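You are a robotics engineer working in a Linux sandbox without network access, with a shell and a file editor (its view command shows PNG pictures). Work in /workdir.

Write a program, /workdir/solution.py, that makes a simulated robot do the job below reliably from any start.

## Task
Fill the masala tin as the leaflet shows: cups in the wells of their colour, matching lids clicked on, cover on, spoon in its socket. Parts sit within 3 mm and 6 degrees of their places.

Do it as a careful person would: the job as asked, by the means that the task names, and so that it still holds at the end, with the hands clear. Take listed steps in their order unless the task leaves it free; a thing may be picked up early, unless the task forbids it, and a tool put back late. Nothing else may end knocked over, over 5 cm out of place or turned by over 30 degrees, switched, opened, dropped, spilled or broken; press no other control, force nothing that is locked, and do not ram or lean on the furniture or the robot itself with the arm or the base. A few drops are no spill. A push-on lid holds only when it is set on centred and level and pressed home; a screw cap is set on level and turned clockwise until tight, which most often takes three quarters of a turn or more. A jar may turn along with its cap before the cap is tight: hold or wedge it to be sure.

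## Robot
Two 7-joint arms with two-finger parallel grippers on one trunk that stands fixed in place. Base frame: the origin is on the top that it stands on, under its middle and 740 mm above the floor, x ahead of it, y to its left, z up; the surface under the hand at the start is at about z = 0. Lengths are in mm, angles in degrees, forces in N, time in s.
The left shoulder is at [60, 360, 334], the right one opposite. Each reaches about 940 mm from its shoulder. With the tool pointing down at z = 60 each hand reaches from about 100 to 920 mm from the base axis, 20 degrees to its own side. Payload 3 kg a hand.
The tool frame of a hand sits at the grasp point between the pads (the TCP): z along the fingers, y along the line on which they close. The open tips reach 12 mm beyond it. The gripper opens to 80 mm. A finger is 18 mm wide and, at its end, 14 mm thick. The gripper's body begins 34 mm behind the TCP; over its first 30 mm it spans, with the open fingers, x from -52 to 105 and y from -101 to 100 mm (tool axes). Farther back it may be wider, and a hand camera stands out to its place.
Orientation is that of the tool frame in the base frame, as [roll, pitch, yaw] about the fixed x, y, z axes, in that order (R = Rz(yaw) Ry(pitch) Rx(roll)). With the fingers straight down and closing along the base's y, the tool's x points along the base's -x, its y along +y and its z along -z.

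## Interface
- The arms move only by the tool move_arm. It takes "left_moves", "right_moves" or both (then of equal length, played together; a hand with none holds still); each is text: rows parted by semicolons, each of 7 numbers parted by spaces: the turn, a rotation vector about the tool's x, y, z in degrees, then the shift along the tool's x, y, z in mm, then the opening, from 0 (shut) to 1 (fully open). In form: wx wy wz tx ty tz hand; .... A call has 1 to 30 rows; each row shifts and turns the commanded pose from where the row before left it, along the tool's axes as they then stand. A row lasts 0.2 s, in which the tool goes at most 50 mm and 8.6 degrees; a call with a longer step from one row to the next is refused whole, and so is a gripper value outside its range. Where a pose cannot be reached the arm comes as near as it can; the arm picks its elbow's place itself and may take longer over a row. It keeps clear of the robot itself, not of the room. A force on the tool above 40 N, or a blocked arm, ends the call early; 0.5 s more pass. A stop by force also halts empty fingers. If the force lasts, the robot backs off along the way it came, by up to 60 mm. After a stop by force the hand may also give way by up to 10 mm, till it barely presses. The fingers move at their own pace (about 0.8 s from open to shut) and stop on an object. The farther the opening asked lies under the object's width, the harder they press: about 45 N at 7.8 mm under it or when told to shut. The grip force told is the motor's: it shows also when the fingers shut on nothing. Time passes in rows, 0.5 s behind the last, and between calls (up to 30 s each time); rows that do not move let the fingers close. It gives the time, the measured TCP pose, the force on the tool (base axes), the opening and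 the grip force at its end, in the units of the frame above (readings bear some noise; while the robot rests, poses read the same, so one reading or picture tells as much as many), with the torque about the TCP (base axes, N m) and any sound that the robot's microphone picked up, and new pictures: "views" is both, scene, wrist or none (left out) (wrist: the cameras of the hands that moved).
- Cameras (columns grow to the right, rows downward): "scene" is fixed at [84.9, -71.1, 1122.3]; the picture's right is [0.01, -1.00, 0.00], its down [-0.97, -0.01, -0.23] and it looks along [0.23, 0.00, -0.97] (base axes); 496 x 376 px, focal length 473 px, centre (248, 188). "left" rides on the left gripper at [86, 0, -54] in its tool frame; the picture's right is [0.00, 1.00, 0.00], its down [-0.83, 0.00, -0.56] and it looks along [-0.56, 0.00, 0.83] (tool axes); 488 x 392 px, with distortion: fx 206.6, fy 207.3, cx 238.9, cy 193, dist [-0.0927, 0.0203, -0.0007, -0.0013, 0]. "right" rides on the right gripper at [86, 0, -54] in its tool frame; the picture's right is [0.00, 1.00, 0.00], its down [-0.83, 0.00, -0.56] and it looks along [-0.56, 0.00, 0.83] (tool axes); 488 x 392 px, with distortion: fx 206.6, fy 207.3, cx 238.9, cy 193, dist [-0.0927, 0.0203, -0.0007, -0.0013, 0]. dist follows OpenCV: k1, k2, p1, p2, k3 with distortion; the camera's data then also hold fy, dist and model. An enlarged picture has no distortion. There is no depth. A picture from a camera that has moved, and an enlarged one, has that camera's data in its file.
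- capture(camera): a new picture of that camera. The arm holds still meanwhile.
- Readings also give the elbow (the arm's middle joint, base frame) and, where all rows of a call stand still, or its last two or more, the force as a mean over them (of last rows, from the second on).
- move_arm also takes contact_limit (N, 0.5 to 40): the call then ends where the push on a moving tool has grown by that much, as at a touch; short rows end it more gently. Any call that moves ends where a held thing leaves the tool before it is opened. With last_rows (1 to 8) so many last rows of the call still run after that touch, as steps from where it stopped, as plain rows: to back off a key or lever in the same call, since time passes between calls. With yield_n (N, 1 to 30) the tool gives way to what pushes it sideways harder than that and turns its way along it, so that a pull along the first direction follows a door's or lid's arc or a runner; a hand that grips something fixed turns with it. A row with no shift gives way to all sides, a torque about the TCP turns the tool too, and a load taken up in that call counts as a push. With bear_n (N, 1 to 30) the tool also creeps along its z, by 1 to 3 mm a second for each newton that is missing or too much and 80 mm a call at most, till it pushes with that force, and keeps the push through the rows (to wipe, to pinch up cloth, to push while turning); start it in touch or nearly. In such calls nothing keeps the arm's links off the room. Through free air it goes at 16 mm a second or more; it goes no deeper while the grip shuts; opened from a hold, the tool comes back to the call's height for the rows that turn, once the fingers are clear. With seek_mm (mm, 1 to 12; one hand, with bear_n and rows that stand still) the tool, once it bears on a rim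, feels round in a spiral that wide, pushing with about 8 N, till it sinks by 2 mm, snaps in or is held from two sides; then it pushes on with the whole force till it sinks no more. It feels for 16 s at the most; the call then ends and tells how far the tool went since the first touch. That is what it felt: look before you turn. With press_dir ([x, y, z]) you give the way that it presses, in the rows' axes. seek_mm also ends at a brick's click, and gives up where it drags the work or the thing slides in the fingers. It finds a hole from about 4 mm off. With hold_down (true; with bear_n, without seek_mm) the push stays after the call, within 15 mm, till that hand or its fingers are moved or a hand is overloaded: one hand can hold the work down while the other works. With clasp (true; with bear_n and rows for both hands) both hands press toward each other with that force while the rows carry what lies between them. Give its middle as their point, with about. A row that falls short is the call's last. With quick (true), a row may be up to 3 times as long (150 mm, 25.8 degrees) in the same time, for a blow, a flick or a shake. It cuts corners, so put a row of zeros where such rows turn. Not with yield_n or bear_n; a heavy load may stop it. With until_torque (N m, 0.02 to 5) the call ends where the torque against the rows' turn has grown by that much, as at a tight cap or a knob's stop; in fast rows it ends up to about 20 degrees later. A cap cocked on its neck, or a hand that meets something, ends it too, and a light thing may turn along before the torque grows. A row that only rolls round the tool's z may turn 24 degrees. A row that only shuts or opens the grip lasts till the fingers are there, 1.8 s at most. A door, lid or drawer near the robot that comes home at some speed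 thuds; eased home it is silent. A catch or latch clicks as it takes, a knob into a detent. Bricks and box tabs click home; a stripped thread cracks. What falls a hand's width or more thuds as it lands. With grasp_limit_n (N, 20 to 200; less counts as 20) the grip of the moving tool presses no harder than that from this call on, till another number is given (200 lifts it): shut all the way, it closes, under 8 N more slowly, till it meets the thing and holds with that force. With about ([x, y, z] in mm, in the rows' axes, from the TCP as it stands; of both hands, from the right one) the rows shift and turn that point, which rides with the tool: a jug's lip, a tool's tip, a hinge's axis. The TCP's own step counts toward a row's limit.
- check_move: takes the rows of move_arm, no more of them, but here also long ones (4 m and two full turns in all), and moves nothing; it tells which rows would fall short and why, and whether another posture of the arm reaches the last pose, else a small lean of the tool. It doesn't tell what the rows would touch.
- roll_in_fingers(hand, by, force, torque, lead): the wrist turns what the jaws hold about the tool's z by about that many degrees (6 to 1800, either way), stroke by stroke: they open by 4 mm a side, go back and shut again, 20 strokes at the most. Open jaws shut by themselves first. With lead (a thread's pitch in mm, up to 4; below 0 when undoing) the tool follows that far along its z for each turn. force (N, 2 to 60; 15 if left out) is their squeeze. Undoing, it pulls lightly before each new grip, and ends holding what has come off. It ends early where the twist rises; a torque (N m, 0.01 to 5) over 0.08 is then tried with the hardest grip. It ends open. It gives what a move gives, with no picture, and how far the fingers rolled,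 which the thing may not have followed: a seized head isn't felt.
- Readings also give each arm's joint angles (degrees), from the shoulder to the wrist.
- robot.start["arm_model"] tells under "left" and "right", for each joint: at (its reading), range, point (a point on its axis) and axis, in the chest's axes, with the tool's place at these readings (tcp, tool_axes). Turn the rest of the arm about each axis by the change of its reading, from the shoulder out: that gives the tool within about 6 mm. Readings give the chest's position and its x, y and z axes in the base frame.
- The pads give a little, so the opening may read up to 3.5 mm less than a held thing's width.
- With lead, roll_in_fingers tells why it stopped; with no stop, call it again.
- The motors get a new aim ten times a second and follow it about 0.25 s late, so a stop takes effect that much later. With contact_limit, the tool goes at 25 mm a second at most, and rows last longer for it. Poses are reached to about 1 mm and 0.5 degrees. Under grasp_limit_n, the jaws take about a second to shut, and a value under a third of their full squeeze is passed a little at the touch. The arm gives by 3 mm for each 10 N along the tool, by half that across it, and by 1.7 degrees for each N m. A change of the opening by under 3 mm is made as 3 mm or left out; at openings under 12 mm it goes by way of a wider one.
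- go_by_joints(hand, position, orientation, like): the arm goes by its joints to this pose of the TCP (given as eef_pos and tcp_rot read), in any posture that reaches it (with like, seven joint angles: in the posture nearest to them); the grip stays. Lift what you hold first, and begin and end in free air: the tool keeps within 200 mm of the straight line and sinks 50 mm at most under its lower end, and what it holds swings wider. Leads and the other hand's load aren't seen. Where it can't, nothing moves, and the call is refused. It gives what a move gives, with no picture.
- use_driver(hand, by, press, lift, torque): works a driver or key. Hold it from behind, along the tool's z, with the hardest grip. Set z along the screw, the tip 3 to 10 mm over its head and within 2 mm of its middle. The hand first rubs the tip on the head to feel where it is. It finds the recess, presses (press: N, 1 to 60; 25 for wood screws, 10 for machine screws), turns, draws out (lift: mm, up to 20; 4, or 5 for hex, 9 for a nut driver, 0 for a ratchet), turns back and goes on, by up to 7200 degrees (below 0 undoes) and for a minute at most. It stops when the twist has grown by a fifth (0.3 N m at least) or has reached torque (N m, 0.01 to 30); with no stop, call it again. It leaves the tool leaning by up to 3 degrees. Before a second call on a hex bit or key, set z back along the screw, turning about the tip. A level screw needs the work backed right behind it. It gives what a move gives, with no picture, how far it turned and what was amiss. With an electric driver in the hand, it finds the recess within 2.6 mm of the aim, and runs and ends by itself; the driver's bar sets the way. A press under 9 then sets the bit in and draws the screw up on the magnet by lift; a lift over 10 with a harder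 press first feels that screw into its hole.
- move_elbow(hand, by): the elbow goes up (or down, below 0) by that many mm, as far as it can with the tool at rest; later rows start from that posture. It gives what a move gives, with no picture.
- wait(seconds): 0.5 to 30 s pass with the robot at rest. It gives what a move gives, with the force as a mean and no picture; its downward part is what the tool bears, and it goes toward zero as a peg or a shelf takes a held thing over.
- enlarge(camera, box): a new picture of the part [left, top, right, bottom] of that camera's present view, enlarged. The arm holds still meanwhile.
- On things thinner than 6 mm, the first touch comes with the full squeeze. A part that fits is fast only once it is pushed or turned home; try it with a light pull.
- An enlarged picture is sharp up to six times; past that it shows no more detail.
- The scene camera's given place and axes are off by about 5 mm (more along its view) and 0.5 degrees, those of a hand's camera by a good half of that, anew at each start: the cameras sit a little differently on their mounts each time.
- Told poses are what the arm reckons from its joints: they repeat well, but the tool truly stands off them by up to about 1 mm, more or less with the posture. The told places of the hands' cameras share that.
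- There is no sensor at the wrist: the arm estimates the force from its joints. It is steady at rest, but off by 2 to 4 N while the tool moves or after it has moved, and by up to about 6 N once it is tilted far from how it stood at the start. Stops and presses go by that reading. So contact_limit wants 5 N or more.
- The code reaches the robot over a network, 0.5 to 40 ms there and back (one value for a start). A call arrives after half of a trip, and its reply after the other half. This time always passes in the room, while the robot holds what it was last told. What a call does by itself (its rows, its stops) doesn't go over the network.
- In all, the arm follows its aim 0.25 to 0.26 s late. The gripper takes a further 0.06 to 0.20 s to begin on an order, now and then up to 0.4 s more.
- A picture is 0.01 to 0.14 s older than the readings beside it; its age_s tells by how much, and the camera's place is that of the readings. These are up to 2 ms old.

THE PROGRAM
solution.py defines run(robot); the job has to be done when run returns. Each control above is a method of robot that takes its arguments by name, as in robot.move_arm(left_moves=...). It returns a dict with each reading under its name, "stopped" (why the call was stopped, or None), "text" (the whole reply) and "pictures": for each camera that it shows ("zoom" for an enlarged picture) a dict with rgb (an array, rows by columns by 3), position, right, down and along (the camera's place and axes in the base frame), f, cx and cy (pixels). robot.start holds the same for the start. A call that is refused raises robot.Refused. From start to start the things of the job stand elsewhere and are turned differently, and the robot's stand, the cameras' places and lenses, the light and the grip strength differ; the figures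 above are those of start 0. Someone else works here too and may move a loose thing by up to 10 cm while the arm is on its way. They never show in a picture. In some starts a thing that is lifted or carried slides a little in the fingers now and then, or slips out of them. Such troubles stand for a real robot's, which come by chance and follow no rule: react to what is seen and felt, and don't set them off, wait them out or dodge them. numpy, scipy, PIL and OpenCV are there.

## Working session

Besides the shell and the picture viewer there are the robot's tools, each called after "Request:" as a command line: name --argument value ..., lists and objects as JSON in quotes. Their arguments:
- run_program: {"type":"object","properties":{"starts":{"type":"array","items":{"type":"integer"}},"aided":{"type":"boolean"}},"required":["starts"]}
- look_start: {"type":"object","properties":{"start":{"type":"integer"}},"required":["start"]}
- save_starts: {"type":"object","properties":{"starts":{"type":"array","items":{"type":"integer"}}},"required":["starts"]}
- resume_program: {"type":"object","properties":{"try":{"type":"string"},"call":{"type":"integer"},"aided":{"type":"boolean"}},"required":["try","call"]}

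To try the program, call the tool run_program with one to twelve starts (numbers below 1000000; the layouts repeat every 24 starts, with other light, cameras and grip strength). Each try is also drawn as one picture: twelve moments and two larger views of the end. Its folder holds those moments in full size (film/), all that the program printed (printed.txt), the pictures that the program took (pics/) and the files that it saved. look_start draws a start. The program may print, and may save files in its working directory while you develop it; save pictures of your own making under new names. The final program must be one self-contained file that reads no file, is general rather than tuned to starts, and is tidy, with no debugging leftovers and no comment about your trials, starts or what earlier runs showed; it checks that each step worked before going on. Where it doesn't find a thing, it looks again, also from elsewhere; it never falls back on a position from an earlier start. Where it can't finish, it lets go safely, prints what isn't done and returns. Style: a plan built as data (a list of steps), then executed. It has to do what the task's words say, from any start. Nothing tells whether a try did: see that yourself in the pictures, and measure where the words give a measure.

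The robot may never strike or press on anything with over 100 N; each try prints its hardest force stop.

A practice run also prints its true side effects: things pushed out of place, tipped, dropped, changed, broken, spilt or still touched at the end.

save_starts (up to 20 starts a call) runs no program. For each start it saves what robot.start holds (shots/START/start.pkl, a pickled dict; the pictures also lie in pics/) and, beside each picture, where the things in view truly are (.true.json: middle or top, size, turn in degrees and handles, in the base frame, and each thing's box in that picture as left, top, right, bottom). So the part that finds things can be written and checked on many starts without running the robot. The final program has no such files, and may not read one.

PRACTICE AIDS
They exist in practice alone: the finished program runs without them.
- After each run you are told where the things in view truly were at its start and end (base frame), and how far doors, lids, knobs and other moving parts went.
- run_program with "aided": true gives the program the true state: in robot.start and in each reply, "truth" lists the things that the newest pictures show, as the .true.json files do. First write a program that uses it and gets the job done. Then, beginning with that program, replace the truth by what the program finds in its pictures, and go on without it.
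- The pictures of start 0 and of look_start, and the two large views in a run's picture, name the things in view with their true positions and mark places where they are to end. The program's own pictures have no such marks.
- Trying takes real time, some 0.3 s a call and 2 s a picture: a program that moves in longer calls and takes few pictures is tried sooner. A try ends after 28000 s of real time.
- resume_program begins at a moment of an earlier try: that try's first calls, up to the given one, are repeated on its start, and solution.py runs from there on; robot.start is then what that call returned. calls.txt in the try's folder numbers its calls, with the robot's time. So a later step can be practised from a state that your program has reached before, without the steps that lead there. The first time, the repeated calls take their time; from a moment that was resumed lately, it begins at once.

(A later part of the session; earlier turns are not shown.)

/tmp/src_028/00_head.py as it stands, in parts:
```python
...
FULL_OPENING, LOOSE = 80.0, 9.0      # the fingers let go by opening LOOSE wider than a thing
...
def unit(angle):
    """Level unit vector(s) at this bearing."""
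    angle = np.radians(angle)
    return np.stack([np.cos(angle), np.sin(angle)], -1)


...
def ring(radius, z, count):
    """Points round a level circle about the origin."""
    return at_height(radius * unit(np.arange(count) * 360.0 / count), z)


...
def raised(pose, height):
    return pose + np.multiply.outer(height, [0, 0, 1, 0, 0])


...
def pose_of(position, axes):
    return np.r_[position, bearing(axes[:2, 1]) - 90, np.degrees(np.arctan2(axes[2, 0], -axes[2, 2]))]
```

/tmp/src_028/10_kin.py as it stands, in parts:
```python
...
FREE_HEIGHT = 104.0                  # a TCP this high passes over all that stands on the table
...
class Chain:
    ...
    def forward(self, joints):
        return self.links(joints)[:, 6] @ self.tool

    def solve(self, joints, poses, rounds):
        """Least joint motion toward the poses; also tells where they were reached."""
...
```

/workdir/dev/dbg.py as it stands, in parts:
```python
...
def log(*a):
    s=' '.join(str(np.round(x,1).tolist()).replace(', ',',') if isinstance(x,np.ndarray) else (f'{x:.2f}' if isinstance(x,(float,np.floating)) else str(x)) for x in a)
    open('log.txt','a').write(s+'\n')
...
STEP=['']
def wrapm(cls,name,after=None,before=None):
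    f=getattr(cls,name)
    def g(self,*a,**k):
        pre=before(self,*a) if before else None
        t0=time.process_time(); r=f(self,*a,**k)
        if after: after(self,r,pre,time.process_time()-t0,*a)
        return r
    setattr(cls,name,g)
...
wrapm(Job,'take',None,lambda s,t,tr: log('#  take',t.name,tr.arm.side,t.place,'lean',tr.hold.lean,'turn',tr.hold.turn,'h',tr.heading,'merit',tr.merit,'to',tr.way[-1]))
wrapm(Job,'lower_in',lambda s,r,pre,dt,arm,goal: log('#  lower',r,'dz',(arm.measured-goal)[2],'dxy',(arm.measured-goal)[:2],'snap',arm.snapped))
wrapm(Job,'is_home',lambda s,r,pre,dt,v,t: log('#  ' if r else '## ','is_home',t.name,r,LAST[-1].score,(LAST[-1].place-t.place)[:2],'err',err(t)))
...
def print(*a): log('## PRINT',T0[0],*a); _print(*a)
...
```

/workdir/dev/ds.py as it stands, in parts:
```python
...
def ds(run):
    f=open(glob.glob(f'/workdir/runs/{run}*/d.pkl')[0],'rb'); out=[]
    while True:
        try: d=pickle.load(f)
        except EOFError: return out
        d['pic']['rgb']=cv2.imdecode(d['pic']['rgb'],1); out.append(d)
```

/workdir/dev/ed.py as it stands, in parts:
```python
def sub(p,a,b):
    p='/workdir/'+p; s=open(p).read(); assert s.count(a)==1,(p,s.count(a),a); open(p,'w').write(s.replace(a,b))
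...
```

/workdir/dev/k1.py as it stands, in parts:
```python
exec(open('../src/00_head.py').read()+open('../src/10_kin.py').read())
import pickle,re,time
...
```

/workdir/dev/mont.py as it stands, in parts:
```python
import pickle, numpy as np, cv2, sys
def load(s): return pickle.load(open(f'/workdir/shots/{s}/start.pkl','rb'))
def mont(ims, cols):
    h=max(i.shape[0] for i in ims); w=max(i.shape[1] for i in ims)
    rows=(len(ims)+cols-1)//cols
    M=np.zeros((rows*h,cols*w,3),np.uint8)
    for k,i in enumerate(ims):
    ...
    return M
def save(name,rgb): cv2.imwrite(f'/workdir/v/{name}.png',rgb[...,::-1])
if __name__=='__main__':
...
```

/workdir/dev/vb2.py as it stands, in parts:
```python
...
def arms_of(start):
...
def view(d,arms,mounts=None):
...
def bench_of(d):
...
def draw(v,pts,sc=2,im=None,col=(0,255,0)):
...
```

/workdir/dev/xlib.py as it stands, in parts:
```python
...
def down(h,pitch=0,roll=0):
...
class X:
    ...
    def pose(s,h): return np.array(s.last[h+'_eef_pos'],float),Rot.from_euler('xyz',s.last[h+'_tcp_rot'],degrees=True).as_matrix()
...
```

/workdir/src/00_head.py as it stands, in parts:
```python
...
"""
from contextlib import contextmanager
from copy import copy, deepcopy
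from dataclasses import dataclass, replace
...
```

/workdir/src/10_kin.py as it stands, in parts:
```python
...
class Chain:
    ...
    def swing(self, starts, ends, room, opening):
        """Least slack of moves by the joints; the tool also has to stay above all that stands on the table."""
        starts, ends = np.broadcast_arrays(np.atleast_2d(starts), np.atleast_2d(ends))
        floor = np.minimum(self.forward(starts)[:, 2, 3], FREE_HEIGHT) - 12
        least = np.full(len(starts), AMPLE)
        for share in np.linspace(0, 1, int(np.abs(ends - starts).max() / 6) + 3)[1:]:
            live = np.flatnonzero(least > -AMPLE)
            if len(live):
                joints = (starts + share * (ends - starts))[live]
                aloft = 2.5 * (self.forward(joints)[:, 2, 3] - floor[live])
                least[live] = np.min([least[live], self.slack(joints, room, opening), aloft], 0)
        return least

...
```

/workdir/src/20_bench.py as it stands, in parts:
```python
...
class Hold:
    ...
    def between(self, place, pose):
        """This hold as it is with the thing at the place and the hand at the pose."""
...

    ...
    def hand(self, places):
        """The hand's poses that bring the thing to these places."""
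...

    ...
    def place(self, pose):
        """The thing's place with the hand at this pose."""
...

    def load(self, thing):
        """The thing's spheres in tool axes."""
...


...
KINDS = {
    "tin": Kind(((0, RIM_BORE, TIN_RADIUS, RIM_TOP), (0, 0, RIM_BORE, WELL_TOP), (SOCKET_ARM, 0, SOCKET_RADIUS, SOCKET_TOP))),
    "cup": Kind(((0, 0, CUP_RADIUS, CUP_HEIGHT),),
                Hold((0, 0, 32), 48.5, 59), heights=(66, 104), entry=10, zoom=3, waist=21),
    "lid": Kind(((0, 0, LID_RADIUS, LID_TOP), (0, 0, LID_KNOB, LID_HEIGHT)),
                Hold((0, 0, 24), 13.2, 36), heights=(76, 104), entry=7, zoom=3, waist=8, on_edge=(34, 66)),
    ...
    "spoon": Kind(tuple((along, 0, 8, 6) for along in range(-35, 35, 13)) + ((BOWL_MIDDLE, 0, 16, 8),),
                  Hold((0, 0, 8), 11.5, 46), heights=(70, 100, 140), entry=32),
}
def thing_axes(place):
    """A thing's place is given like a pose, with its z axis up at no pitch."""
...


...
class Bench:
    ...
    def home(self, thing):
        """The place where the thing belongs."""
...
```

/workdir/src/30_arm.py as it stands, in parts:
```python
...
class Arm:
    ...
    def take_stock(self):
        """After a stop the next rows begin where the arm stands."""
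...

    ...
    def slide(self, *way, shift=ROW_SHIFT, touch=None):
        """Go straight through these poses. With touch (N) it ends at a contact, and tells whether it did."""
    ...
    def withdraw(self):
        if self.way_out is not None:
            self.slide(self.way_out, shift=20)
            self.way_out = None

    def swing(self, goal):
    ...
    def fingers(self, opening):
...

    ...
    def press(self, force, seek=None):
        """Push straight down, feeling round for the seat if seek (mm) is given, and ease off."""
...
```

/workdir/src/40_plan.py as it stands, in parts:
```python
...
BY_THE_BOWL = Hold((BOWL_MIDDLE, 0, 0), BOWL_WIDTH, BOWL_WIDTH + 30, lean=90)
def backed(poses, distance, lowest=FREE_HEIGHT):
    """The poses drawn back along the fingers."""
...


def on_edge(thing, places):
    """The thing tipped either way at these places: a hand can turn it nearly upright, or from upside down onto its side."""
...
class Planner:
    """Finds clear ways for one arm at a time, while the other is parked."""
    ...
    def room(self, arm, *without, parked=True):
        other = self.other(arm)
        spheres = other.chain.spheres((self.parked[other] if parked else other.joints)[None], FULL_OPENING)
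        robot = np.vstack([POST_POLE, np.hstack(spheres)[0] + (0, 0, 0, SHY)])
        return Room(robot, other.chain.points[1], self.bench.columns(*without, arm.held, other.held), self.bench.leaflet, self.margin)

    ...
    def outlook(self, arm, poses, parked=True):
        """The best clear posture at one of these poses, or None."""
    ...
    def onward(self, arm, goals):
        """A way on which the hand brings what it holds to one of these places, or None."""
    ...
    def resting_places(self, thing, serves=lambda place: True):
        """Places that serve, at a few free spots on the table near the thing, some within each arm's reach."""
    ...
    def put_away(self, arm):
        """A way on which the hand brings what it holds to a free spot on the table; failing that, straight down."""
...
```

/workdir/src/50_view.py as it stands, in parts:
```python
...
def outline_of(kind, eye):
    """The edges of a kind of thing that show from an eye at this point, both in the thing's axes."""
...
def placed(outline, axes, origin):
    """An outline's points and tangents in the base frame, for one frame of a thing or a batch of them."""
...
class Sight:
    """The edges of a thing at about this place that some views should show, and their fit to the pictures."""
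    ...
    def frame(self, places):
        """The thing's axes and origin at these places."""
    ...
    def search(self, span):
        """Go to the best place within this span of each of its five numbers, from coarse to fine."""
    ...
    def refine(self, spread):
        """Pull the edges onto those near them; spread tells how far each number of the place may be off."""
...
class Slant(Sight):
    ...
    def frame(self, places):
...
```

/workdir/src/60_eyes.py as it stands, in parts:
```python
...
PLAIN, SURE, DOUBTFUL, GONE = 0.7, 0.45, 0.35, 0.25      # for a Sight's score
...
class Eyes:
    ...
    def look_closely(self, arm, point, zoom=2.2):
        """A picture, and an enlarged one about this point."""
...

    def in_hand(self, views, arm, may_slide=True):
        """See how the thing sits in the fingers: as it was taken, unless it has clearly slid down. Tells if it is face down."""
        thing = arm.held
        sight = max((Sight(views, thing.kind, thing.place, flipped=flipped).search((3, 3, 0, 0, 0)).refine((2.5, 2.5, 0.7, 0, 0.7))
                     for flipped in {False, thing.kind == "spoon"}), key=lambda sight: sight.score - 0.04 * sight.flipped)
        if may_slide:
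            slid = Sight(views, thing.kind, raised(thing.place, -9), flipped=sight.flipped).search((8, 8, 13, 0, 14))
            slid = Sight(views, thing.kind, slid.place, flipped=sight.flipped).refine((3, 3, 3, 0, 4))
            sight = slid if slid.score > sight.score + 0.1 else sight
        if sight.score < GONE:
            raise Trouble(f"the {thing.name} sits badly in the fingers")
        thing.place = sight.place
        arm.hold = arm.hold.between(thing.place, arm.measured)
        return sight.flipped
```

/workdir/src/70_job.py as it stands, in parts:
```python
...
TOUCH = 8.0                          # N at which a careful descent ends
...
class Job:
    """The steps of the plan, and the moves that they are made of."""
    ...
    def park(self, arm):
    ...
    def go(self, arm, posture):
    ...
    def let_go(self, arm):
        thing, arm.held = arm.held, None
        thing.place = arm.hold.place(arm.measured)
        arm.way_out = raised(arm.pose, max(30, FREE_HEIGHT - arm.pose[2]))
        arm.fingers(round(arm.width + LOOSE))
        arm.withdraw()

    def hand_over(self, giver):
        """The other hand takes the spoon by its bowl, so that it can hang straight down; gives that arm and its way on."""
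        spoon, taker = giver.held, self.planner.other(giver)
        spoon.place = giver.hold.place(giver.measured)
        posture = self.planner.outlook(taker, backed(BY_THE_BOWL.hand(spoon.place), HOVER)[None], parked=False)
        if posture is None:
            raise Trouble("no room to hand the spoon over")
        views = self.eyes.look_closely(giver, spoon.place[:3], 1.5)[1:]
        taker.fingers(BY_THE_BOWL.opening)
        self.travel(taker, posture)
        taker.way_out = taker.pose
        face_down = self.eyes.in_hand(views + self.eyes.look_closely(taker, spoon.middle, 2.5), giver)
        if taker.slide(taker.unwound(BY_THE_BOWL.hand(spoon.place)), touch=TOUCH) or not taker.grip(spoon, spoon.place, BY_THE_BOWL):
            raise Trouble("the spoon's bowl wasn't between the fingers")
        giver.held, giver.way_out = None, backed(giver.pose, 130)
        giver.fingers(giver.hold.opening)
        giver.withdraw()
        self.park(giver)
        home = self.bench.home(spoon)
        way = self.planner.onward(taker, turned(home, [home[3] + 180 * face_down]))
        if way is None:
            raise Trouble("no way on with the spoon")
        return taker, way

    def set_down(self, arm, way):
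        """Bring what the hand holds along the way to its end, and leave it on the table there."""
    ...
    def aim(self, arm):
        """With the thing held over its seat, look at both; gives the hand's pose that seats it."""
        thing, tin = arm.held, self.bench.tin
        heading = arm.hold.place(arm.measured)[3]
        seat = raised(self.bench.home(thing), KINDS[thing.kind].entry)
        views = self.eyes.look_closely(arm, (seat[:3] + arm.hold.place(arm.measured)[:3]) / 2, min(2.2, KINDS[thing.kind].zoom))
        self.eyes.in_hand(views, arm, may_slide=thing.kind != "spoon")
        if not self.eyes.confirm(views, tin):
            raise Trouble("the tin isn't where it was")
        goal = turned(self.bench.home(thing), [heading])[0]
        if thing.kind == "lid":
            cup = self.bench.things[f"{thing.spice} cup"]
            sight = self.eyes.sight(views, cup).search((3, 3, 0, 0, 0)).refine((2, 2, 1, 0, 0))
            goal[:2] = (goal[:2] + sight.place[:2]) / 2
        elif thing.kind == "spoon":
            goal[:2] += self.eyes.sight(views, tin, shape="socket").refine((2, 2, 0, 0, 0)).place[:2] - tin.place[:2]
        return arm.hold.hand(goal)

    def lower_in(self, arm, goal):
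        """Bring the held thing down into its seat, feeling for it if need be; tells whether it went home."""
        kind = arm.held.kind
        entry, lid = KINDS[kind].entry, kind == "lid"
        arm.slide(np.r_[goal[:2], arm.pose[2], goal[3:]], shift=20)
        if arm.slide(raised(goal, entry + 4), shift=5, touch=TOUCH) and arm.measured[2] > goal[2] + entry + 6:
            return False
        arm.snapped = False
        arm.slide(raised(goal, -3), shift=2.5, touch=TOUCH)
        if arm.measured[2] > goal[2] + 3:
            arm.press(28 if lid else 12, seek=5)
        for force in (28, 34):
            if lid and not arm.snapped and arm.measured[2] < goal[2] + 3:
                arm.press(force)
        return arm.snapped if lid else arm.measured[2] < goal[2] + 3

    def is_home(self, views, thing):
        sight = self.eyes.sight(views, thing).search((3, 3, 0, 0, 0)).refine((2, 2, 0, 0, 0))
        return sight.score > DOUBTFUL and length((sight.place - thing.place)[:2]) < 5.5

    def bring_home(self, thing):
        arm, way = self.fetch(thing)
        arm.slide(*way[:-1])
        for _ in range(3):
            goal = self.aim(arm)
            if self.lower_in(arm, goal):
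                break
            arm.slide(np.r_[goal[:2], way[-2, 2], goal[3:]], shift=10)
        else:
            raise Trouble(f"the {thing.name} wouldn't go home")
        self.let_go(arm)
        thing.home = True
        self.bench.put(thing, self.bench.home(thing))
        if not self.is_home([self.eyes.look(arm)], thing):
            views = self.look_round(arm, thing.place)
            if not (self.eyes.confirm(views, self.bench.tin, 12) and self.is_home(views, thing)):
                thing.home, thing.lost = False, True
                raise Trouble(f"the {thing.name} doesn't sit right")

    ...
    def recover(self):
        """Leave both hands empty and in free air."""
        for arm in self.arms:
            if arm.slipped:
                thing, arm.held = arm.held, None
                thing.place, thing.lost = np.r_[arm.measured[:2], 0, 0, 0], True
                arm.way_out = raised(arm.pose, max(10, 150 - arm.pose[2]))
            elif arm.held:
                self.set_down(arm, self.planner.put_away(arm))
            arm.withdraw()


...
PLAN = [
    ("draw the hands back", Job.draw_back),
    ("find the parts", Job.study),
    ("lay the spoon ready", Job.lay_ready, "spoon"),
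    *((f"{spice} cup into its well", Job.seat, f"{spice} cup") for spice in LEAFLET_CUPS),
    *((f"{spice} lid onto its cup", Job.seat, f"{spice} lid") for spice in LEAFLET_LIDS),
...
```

```bash
cd /workdir && cat dev/ds.py | head -30; cat dev/p8.py | head -30; cat > dev/q1.py <<'E'
from vb2 import *
for run,n in (('031_start46',42),('031_start45',39)):
    D=ds(run); d=D[n]; arms=arms_of(int(run[9:])); b=bench_of(d)
    for a,j in zip(arms,d['joints']):
        a.joints=j; T=a.chain.forward(j[None])[0]; a.pose=a.measured=pose_of(T[:3,3],T[:3,:3])
    P=Planner(arms,b); a=arms[0]; sp=b.things['spoon']; a.held=sp; a.hold=BY_THE_BOWL
    if n==39:
        a.pose=a.measured=BY_THE_BOWL.hand(sp.place); a.joints=a.chain.solve(a.joints[None],a.pose[None],20)[0][0]
    sp.place=a.hold.place(a.measured); print(sp.place)
    g=P.resting_places(sp); print(len(g))
    for h,s in ((13,30),(27,40),(35,55),(38,65)):
        KINDS['spoon'].on_edge=(h,s); t0=time.time(); w=P.onward(a,on_edge(sp,g)); print(h,s,None if w is None else w[-1],time.time()-t0)
E
dev/py q1.py
```

```text
import pickle,cv2,numpy as np,glob
from mont import mont,save
def ds(run):
    f=open(glob.glob(f'/workdir/runs/{run}*/d.pkl')[0],'rb'); out=[]
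    while True:
        try: d=pickle.load(f)
        except EOFError: return out
        d['pic']['rgb']=cv2.imdecode(d['pic']['rgb'],1); out.append(d)
from vb2 import *
import re,os
CASES=[('028_start27','coriander cup'),('028_start28','mustard cup'),('028_start34','turmeric lid'),('028_start36','chilli cup'),('028_start38','cumin cup'),('028_start40','cumin lid'),('027_start28','mustard cup'),('027_start36','cumin cup'),('027_start38','mustard cup')]
def stuck(run,n):
    f=f'/tmp/stuck_{run}.pkl'
    if not os.path.exists(f):
        d=ds(run)[-1]; d.pop('pic'); pickle.dump(d,open(f,'wb'))
    d=pickle.load(open(f,'rb')); b=bench_of(d); th=b.things[n]
    l=[l for l in open(f'/workdir/runs/{run}/log.txt') if l.startswith('## fallen '+n)][-1]
    b.put(th,np.array(eval(re.search(r'\[[^]]*\]',l).group())))
    for t in b.things.values():
        if not t.home and t.kind=='cup' and t is not th and t.place[2]>2: b.put(t,np.array([130.,-400,0,0,0]))
    return Planner(arms_of(int(run[9:])),b),th
if __name__=='__main__':
  for run,n in CASES:
    P,th=stuck(run,n); print(run,n,th.place,'tin',P.bench.tin.place[:2],[(o.name,P.aside(o) is not None) for o in P.in_the_way(th)])
    turns=ALL_ROUND[np.abs(th.place[4]*unit(ALL_ROUND)[:,1])<10]
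    print('   grasps',[(round(h.lean),sum(len(P.grasps(a,th,h,th.place[3]+turns)) for a in P.arms)) for h in holds_on(th)],flush=True)
[ 341.3 -291.3  110.8  -91.   -90.2]
20
13 30 None 0.30669212341308594
27 40 [200.    7.7  65.1 -90.   50. ] 0.19095182418823242
35 55 [ 410.  -405.3   82.  -270.    35. ] 0.055675506591796875
38 65 [ 388.9 -344.    89.3 -180.    25. ] 0.05306434631347656
[449.9 -20.3 197.9 449.7 -44.5]
10
13 30 None 0.027463912963867188
27 40 [ 497.1 -124.9   65.1  405.    50. ] 0.0633249282836914
35 55 [500.   -3.3  82.  450.   35. ] 0.06923437118530273
38 65 [500.  -10.9  89.3 450.   25. ] 0.06566262245178223
```

```bash
cd /workdir && cat dev/s2.py dev/s4.py | cut -c1-220; ls -la /tmp/aims.pkl; grep -h -e 'in hand' runs/03[01]*/log.txt | grep -e 'tilt 4[0-9]' | cut -c1-120
```

```text
from vb2 import *
class FaceDown(Sight):
    def frame(self,places): return thing_axes(places)*(1,-1,-1),places[...,:3]
def test(D,idx,A,ims=None):
    V=[]
    for i in idx:
        v=view(D[i],A)
        if D[i]['zoom']: v.tone-=D[i-1]['cast']
        V.append(v)
    p=D[idx[-1]]['things']['spoon'][0]; out=[]
    for M in (Sight,FaceDown):
        s=M(V,'spoon',p).search((3,3,0,0,0)).refine((2.5,2.5,.7,0,.7))
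        t=M(V,'spoon',raised(p,-9)).search((8,8,13,0,14)); t=M(V,'spoon',t.place).refine((3,3,3,0,4))
        for x in (s,t):
            q=x.place[:3]+thing_axes(x.place)@(12.5,0,0)
            out.append(f"{x.score:.2f} {np.round(x.place-p,0)[[0,1,2,4]]}")
    print(idx[0],D[idx[0]]['truth']['spoon']['tilt'],' | '.join(out))
    if ims is not None:
        for v in (V[0],V[-1]):
            ax,o=t.frame(t.place); ims.append(draw(v,placed(outline_of('spoon',(v.eye-o)@ax),ax,o)[0],1))
D=dict((d['n'],d) for d in pickle.load(open('/tmp/sp36.pkl','rb'))); A=arms_of(36); ims=[]
for idx in ([168,169,170],[175,176,177],[182,183,184],[185,186]): test(D,idx,A,ims)
save('a',mont(ims,4))
import re
for run in sorted(glob.glob('/workdir/runs/02[59]*')):
    L=open(run+'/log.txt').read().split('\n'); ks=[i for i,l in enumerate(L) if 'in hand' in l and ('tilt 4' in l and 'yaw' in l)]
    if not ks or '029_start36' in run: continue
    D=ds(run.split('/')[-1]); A=arms_of(int(run.split('start')[1]))
    for k in ks:
        n=int([l for l in L[:k] if 'pic' in l][-1].split()[-1]); test(D,[n-2,n-1,n],A)
from vb2 import *
import os
f='/tmp/aims.pkl'
if not os.path.exists(f):
    out=[]
    for run in sorted(glob.glob('/workdir/runs/030*'))+['/workdir/runs/029_start28']:
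        D=[d for d in ds(run.split('/')[-1]) if d['tag'].startswith('spoon')]
        for i,d in enumerate(D):
            if d['zoom'] and d['held']=='spoon' and abs(d['pose'][4])<9: out.append((run[-11:],D[i-1],d))
            if d['things']['spoon'][1]: out.append((run[-11:],d))
    pickle.dump(out,open(f,'wb'))
ims=[]
for run,*dd in pickle.load(open(f,'rb')):
    A=arms_of(int(run[9:])); V=[view(d,A) for d in dd]
    if len(V)>1: V[1].tone-=dd[0]['cast']
    p=dd[-1]['things']['spoon'][0]; tr=dd[-1]['truth']['spoon']
    s=Sight(V,'spoon',p).search((3,3,0,0,0)).refine((2.5,2.5,.7,0,.7))
    t=Sight(V,'spoon',s.place).search((1.5,1.5,0,24,0)).refine((2.5,2.5,.7,15,.7))
    print(run,len(V),'true',wrap(tr['yaw']-p[3]).round(),f'{s.score:.2f} {t.score:.2f}',(t.place-p),s.lever[3])
    if run[-2:] in('45','42','41') and len(V)>1 and len(ims)<4:
        ax,o=s.frame(s.place); ims.append(draw(V[-1],placed(outline_of('spoon',(V[-1].eye-o)@ax),ax,o)[0],2)[300:,300:700])
    if run[-2:]=='45':
        ax,o=s.frame(s.place); ims.append(draw(V[-1],placed(outline_of('spoon',(V[-1].eye-o)@ax),ax,o)[0],2)[300:,300:700])
save('a',mont(ims,6))
-rw-r--r-- 1 agent agent 19342399 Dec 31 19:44 /tmp/aims.pkl
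    in hand False [0.47, 0.36, 0.46] [0.0,-1.7,-0.4,0.0,-0.1] err [-0.7  0.8  1.5] tilt 45.0 yaw 90.0
    in hand False [0.42, 0.28, 0.44] [-0.1,-3.0,-0.2,0.0,-0.0] err [ 0.1 -0.6  1.8] tilt 45.0 yaw 91.0
    in hand False [0.36, 0.25, 0.39] [0.3,-1.8,-0.4,0.0,0.0] err [ 0.9 -0.2  1.1] tilt 45.0 yaw 90.0
    in hand False [0.61, 0.5, 0.63] [-0.0,-1.4,0.1,0.0,-0.3] err [-0.5 -0.1  1.2] tilt 45.0 yaw 90.0
    in hand False [0.64, 0.52, 0.63] [0.3,-0.3,-0.7,0.0,-0.6] err [-0.2  1.8  1. ] tilt 45.0 yaw 90.0
    in hand False [0.68, 0.52, 0.68] [0.4,-0.4,-0.2,0.0,-0.9] err [-0.1  0.7  0.8] tilt 45.0 yaw 90.0
    in hand False [0.52, 0.39, 0.53] [-0.6,-2.0,-0.7,0.0,-0.2] err [-0.8  0.4  2. ] tilt 45.0 yaw 90.0
    in hand False [0.45, 0.34, 0.44] [0.0,-2.4,-0.4,0.0,-0.6] err [0.2 0.3 2.3] tilt 45.0 yaw 91.0
    in hand False [0.39, 0.26, 0.39] [-0.4,-1.9,-0.1,0.0,-0.7] err [-0.9  1.1  3.4] tilt 45.0 yaw 90.0
    in hand False [0.48, 0.34, 0.5] [-0.0,-2.7,-1.2,0.0,0.1] err [-1.   0.3  1.5] tilt 45.0 yaw 90.0
    in hand False [0.53, 0.36, 0.54] [-0.8,-1.3,0.1,0.0,-0.7] err [-0.1 -1.1  0.3] tilt 45.0 yaw 90.0
    in hand False [0.68, 0.53, 0.68] [0.2,-1.9,-1.7,0.0,-0.6] err [-0.4 -0.3  1. ] tilt 46.0 yaw 90.0
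    in hand False [0.67, 0.53, 0.66] [0.2,-0.6,0.3,0.0,-0.8] err [ 0.1 -0.   1. ] tilt 46.0 yaw 90.0
    in hand False [0.46, 0.38, 0.48] [-0.7,-1.6,-0.4,0.0,-0.1] err [-1.1  1.   2.9] tilt 45.0 yaw 90.0
    in hand False [0.41, 0.32, 0.43] [-0.1,-2.2,0.1,0.0,-0.7] err [0.1 1.1 3.5] tilt 45.0 yaw 90.0
    in hand False [0.44, 0.38, 0.47] [-0.0,-1.3,0.1,0.0,-0.1] err [-0.1  0.1  2.1] tilt 45.0 yaw 90.0
    in hand False [0.49, 0.27, 0.56] [0.5,-3.8,-0.6,0.0,-0.5] err [0.1 1.9 5.5] tilt 45.0 yaw 89.0
```

```bash
cd /workdir && cat > dev/q2.py <<'E'
from vb2 import *
import os
f='/tmp/hand.pkl'
if not os.path.exists(f):
    out=[]
    for run in sorted(glob.glob('/workdir/runs/03[01]*')):
        D=[d for d in ds(run.split('/')[-1]) if d['tag'].startswith('spoon')]
        for i,d in enumerate(D):
            if d['zoom'] and d['held']=='spoon' and d['pose'][4]>30: out.append((run[-11:],D[i-3:i+1]))
    pickle.dump(out,open(f,'wb'))
E=[];ims=[]
for run,dd in pickle.load(open(f,'rb')):
    A=arms_of(int(run[9:])); V=[view(d,A) for d in dd]
    V[1].tone-=dd[0]['cast']; V[3].tone-=dd[2]['cast']; V=V[1:]
    p=dd[-1]['things']['spoon'][0]; tr=np.array(dd[-1]['truth']['spoon']['centre'])
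    er=lambda q:(q[:3]+thing_axes(q)@(12.5,0,0)-tr)@thing_axes(p)
    s=Sight(V,'spoon',p).search((3,3,0,0,0)).refine((2.5,2.5,.7,0,.7))
    t=Sight(V,'spoon',p).search((3,4,4,0,0)).refine((2.5,2.5,2.5,0,.7))
    u=Sight(V,'spoon',p).search((3,4,4,0,0)).refine((2.5,2.5,2.5,1,2))
    print(run,er(p),f'| {s.score:.2f}',er(s.place),f'| {t.score:.2f}',er(t.place),f'| {u.score:.2f}',er(u.place),(u.place-p)[3:]); E.append([er(x) for x in (p,s.place,t.place,u.place)])
    if len(ims)<6:
        for v in (V[0],V[2]):
            ax,o=t.frame(t.place); ims.append(draw(v,placed(outline_of('spoon',(v.eye-o)@ax),ax,o)[0],1))
print(np.mean(E,0),np.std(E,0)); save('a',mont(ims,3))
E
dev/py q2.py
```

```text
nan nan
numpy/_core/fromnumeric.py:3860: RuntimeWarning: Mean of empty slice.
  return _methods._mean(a, axis=axis, dtype=dtype,
numpy/_core/_methods.py:144: RuntimeWarning: invalid value encountered in scalar divide
  ret = ret.dtype.type(ret / rcount)
numpy/_core/_methods.py:222: RuntimeWarning: Degrees of freedom <= 0 for slice
  ret = _var(a, axis=axis, dtype=dtype, out=out, ddof=ddof,
numpy/_core/_methods.py:180: RuntimeWarning: invalid value encountered in divide
  arrmean = um.true_divide(arrmean, div, out=arrmean,
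numpy/_core/_methods.py:214: RuntimeWarning: invalid value encountered in scalar divide
  ret = ret.dtype.type(ret / rcount)
Traceback (most recent call last):
  File "/workdir/dev/q2.py", line 24, in <module>
    print(np.mean(E,0),np.std(E,0)); save('a',mont(ims,3))
                                              ~~~~^^^^^^^
  File "/workdir/dev/mont.py", line 4, in mont
    h=max(i.shape[0] for i in ims); w=max(i.shape[1] for i in ims)
ValueError: max() iterable argument is empty
```

View /workdir/v/a.png

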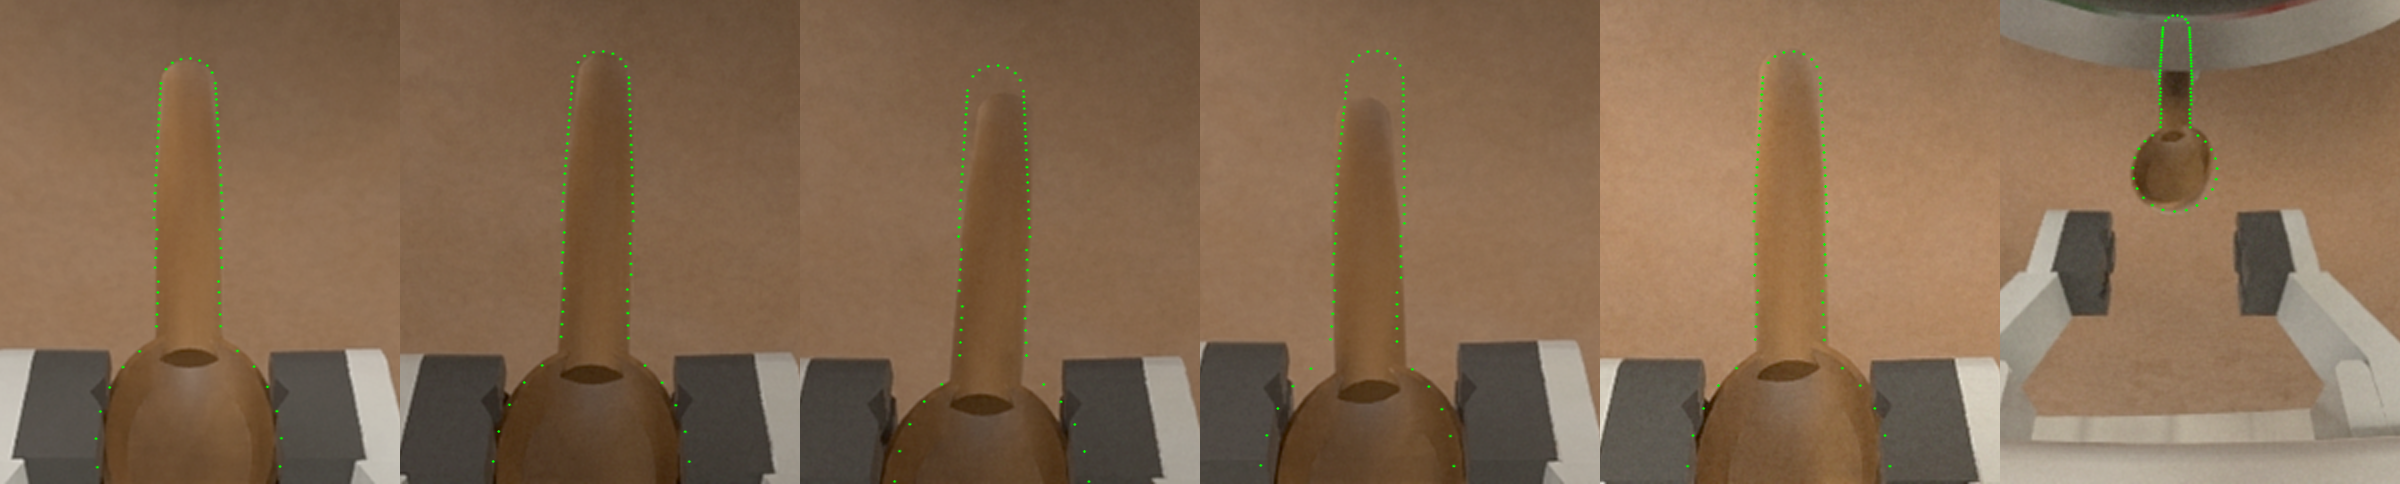

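```bash
cd /workdir && rm /tmp/hand.pkl; sed -i "s/if d\['zoom'\] and d\['held'\]=='spoon' and d\['pose'\]\[4\]>30/if d['zoom'] and D[i-2]['held']=='spoon' and d['pose'][4]>30/" dev/q2.py; dev/py q2.py
```

```text
030_start41 [ 3.2  0.8 -0.5] | 0.47 [1.6 0.7 0.5] | 0.50 [0.6 0.7 0.7] | 0.51 [0.5 0.6 0.6] [-0.5 -0.5]
030_start42 [ 3.1 -0.2 -0.2] | 0.42 [ 0.8 -0.1  1.7] | 0.42 [ 0.9 -0.   1.7] | 0.44 [1.1 0.1 1.8] [ 0.7 -0.3]
030_start42 [ 2.3 -0.6 -0.1] | 0.36 [ 0.7 -0.9  0.9] | 0.35 [ 1.6 -1.  -0. ] | 0.38 [ 1.5 -0.7  0. ] [ 0.8 -0.7]
030_start43 [ 1.7  0.5 -0.2] | 0.61 [0.8 0.5 0.9] | 0.61 [0.8 0.5 0.9] | 0.61 [0.7 0.5 0.9] [-0.  -0.3]
030_start44 [ 2.6  0.5 -0.4] | 0.64 [ 2.   0.2 -0.5] | 0.64 [ 1.3  0.2 -0.6] | 0.67 [ 1.5  0.1 -0.6] [-0.4 -0.8]
030_start45 [ 1.5  0.5 -0.3] | 0.68 [1.  0.1 0.1] | 0.68 [1.  0.1 0.1] | 0.68 [1.  0.2 0.1] [ 0.3 -0.9]
030_start46 [3.6 0.2 0.1] | 0.52 [1.7 0.8 1.1] | 0.54 [1.  0.7 0.9] | 0.61 [1.1 0.2 0.9] [-1.1 -0.7]
030_start47 [ 3.8 -0.2 -0.1] | 0.45 [ 1.8 -0.2  1.4] | 0.44 [ 1.3 -0.3  1.1] | 0.44 [ 1.  -0.2  0.9] [-0.2 -0.5]
030_start50 [4.7 0.5 0.1] | 0.39 [3.2 0.9 1.6] | 0.42 [2.1 0.8 0.9] | 0.47 [2.  0.2 0.9] [ 1.4 -0.6]
031_start41 [ 4.   1.  -0.2] | 0.48 [1.3 1.  0.9] | 0.50 [0.3 0.9 0.9] | 0.51 [0.3 0.9 0.8] [-0.5 -0.4]
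031_start42 [ 0.2 -0.7 -0.1] | 0.53 [-0.6  0.1  1. ] | 0.51 [-0.3  0.3  2.3] | 0.53 [0.1 0.2 2.5] [1.1 0.3]
031_start45 [3.1 0.6 0.8] | 0.68 [0.5 0.4 1. ] | 0.68 [0.3 0.4 0.8] | 0.68 [0.3 0.4 0.8] [-0.  -0.8]
031_start45 [ 0.9  0.  -0. ] | 0.67 [ 0.7 -0.1  0.7] | 0.67 [ 0.7 -0.2  0.8] | 0.68 [ 0.7 -0.3  0.7] [-0.5 -0.8]
031_start46 [4.2 0.4 0.5] | 0.46 [2.8 1.1 1.4] | 0.49 [1.7 1.1 1.3] | 0.61 [1.7 0.3 1.3] [-1.8 -0.6]
031_start47 [ 4.8 -0.1 -0.1] | 0.41 [ 3.2 -0.1  1.7] | 0.43 [ 1.8 -0.2  0.8] | 0.43 [ 1.9 -0.3  0.9] [ 0.2 -0.5]
031_start47 [2.4 0.1 0.4] | 0.44 [1.6 0.1 1.4] | 0.44 [ 1.  -0.   0.7] | 0.50 [ 0.6 -0.5  0.4] [ 1.3 -0.5]
031_start50 [8.3 0.3 0.1] | 0.49 [ 5.2 -0.2  2.5] | 0.56 [ 3.1 -0.2  1.2] | 0.55 [ 3.4 -0.2  1. ] [-0.2 -1. ]
[[ 3.2  0.2 -0. ]
 [ 1.7  0.2  1.1]
 [ 1.1  0.2  0.9]
 [ 1.1  0.1  0.8]] [[1.8 0.4 0.3]
 [1.3 0.5 0.7]
 [0.8 0.5 0.6]
 [0.8 0.4 0.7]]
```

View /workdir/v/a.png

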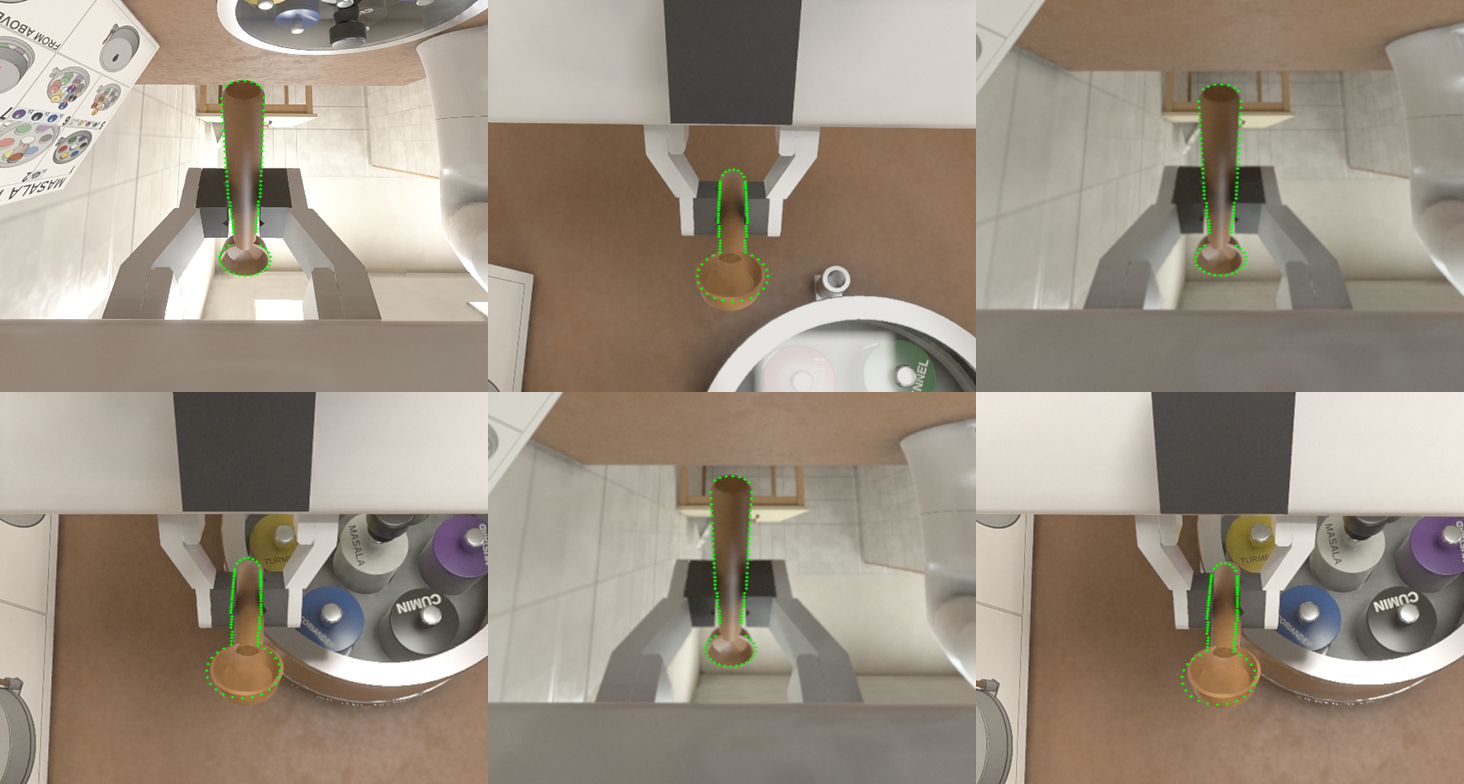

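```bash
cd /workdir && cat > dev/e.py <<'E'
from ed import *
sub('src/00_head.py','from contextlib import contextmanager\n','from contextlib import contextmanager, suppress\n')
sub('src/10_kin.py','''        floor = np.minimum(self.forward(starts)[:, 2, 3], FREE_HEIGHT) - 12
''','''        first, last = self.forward(starts)[:, 2, 3], self.forward(ends)[:, 2, 3]
        floor = np.maximum(np.minimum(first, FREE_HEIGHT) - 12, np.minimum(first, last).clip(None, 250) - 60)
''')
sub('src/20_bench.py','heights=(70, 100, 140), entry=32),','heights=(70, 100, 140), entry=32, on_edge=(30, 48)),')
sub('src/30_arm.py','''        if self.way_out is not None:
            self.slide(self.way_out, shift=20)
            self.way_out = None
''','''        way_out, self.way_out = self.way_out, None
        if way_out is not None:
            self.slide(way_out, shift=20)

    def settle(self, pose):
        """Make up for how far the hand lags behind this pose, which it was told."""
        self.take_stock()
        self.slide(pose)
''')
sub('src/40_plan.py','''        other = self.other(arm)
        spheres = other.chain.spheres((self.parked[other] if parked else other.joints)[None], FULL_OPENING)
''','''        """The room round this arm, with the other one as it stands or, for what is yet to be taken, parked."""
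        other = self.other(arm)
        joints = self.parked[other] if parked and not arm.held else other.joints
        spheres = other.chain.spheres(joints[None], FULL_OPENING, other.held and other.hold.load(other.held))
''')
between('src/60_eyes.py','    def in_hand(self','        if sight.score < GONE:','''    def in_hand(self, views, arm):
        """See how the thing sits in the fingers: as it was taken, unless it has clearly slid down. Tells if it is face down."""
        thing = arm.held
        depth = any(view.arm is not arm for view in views)          # with both cameras on it, its height shows too
        sight = max((Sight(views, thing.kind, thing.place, flipped=flipped).search((3, 3 + depth, 4 * depth, 0, 0))
                     .refine((2.5, 2.5, 2.5 if depth else 0.7, 0, 0.7)) for flipped in {False, thing.kind == "spoon"}),
                    key=lambda sight: sight.score - 0.04 * sight.flipped)
        if depth or thing.kind != "spoon":
            slid = Sight(views, thing.kind, raised(thing.place, -9), flipped=sight.flipped).search((8, 8, 13, 0, 14))
            slid = Sight(views, thing.kind, slid.place, flipped=sight.flipped).refine((3, 3, 3, 0, 4))
            sight = slid if slid.score > sight.score + 0.1 else sight
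''')
sub('src/70_job.py','self.eyes.in_hand(views, arm, may_slide=thing.kind != "spoon")','self.eyes.in_hand(views, arm)')
sub('src/70_job.py','''        giver.held, giver.way_out = None, backed(giver.pose, 130)
        giver.fingers(giver.hold.opening)
        giver.withdraw()
        self.park(giver)
''','''        giver.held = None
        giver.fingers(giver.hold.opening)
        with suppress(Trouble):      # as far as it reaches
            giver.slide(backed(giver.pose, 130), shift=20)
        self.park(giver)
''')
between('src/70_job.py','    def lower_in(self','    def is_home(','''    def lower_in(self, arm, goal):
        """Bring a round thing down into its seat, feeling for it if need be; tells whether it went home."""
        entry, lid = KINDS[arm.held.kind].entry, arm.held.kind == "lid"
        if arm.slide(raised(goal, entry + 4), shift=5, touch=TOUCH) and arm.measured[2] > goal[2] + entry + 6:
            return False
        arm.settle(raised(goal, entry + 4))
        arm.snapped = False
        arm.slide(raised(goal, -3), shift=2.5, touch=TOUCH)
        if arm.measured[2] > goal[2] + 3:
            arm.press(28 if lid else 12, seek=5)
        for force in (28, 34):
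            if lid and not arm.snapped and arm.measured[2] < goal[2] + 3:
                arm.press(force)
        return arm.snapped if lid else arm.measured[2] < goal[2] + 3

    def stand_in(self, arm, goal):
        """Try the spoon on its socket, here and round about, so lightly that it won't turn in the fingers."""
        entry = KINDS["spoon"].entry
        for shift in np.vstack([(0, 0, 0), ring(2.2, 0, 6)]):
            over = raised(goal + (*shift, 0, 0), entry + 8)
            if arm.slide(over, shift=5, touch=TOUCH):
                break
            arm.settle(over)
            arm.slide(raised(over, -entry - 11), shift=1.5, touch=6)
            if goal[2] + 6 < arm.measured[2] < goal[2] + entry - 10:
                arm.press(10)
            if arm.measured[2] < goal[2] + 9:
                return True
            arm.slide(over, shift=10)
        return False

''')
sub('src/70_job.py','''            if self.lower_in(arm, goal):
                break
            arm.slide(np.r_[goal[:2], way[-2, 2], goal[3:]], shift=10)
''','''            over = np.r_[goal[:2], way[-2, 2], goal[3:]]
            arm.slide(over, shift=20)
            if (self.stand_in if thing.kind == "spoon" else self.lower_in)(arm, goal):
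                break
            arm.slide(over, shift=10)
''')
sub('src/70_job.py','''            elif arm.held:
                self.set_down(arm, self.planner.put_away(arm))
            arm.withdraw()
''','''            arm.withdraw()
        for arm in self.arms:
            if arm.held:
                with suppress(Trouble):
                    self.park(self.planner.other(arm))
                self.set_down(arm, self.planner.put_away(arm))
''')
sub('dev/dbg.py',"wrapm(Job,'lower_in',","for _n in ('lower_in','stand_in'): wrapm(Job,_n,")
E
dev/py e.py
cat > dev/roll.py <<'E'


# ==== practice only: seat the spoon turned, and look at it
PLAN[3:17]=[]
_stand=Job.stand_in
def stand_in(self,arm,goal):
    r=np.random.default_rng(int(abs(self.arms[0].robot.start['left_eef_pos'][0]*1000))); a=r.choice([0,6,-6,10,-10,16,-16])
    goal=goal+(0,0,0,a,0); arm.slide(np.r_[arm.pose[:3],goal[3:]]); log('## turned by',a)
    ok=_stand(self,arm,goal); self.last=arm; return ok
Job.stand_in=stand_in
def pics(self):
    arm=self.last; sp=self.bench.things['spoon']; bowl=sp.place[:3]+(0,0,50); STEP[0]='roll'
    for turn in (0,90,-90,45,-45,180):
        for back,z in ((86,150),(20,140)):
            h=sp.place[3]+turn; p=self.planner.outlook(arm,np.array([[*(bowl[:2]-back*unit(h)),z,h,0]]))
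            if p is not None: self.go(arm,p); self.eyes.look_closely(arm,bowl,4); log('## view',turn,back)
PLAN.insert(-1,('pics',pics))
E
dev/mk.sh dev/dbg.py dev/roll.py
```

```text
(no output)
```

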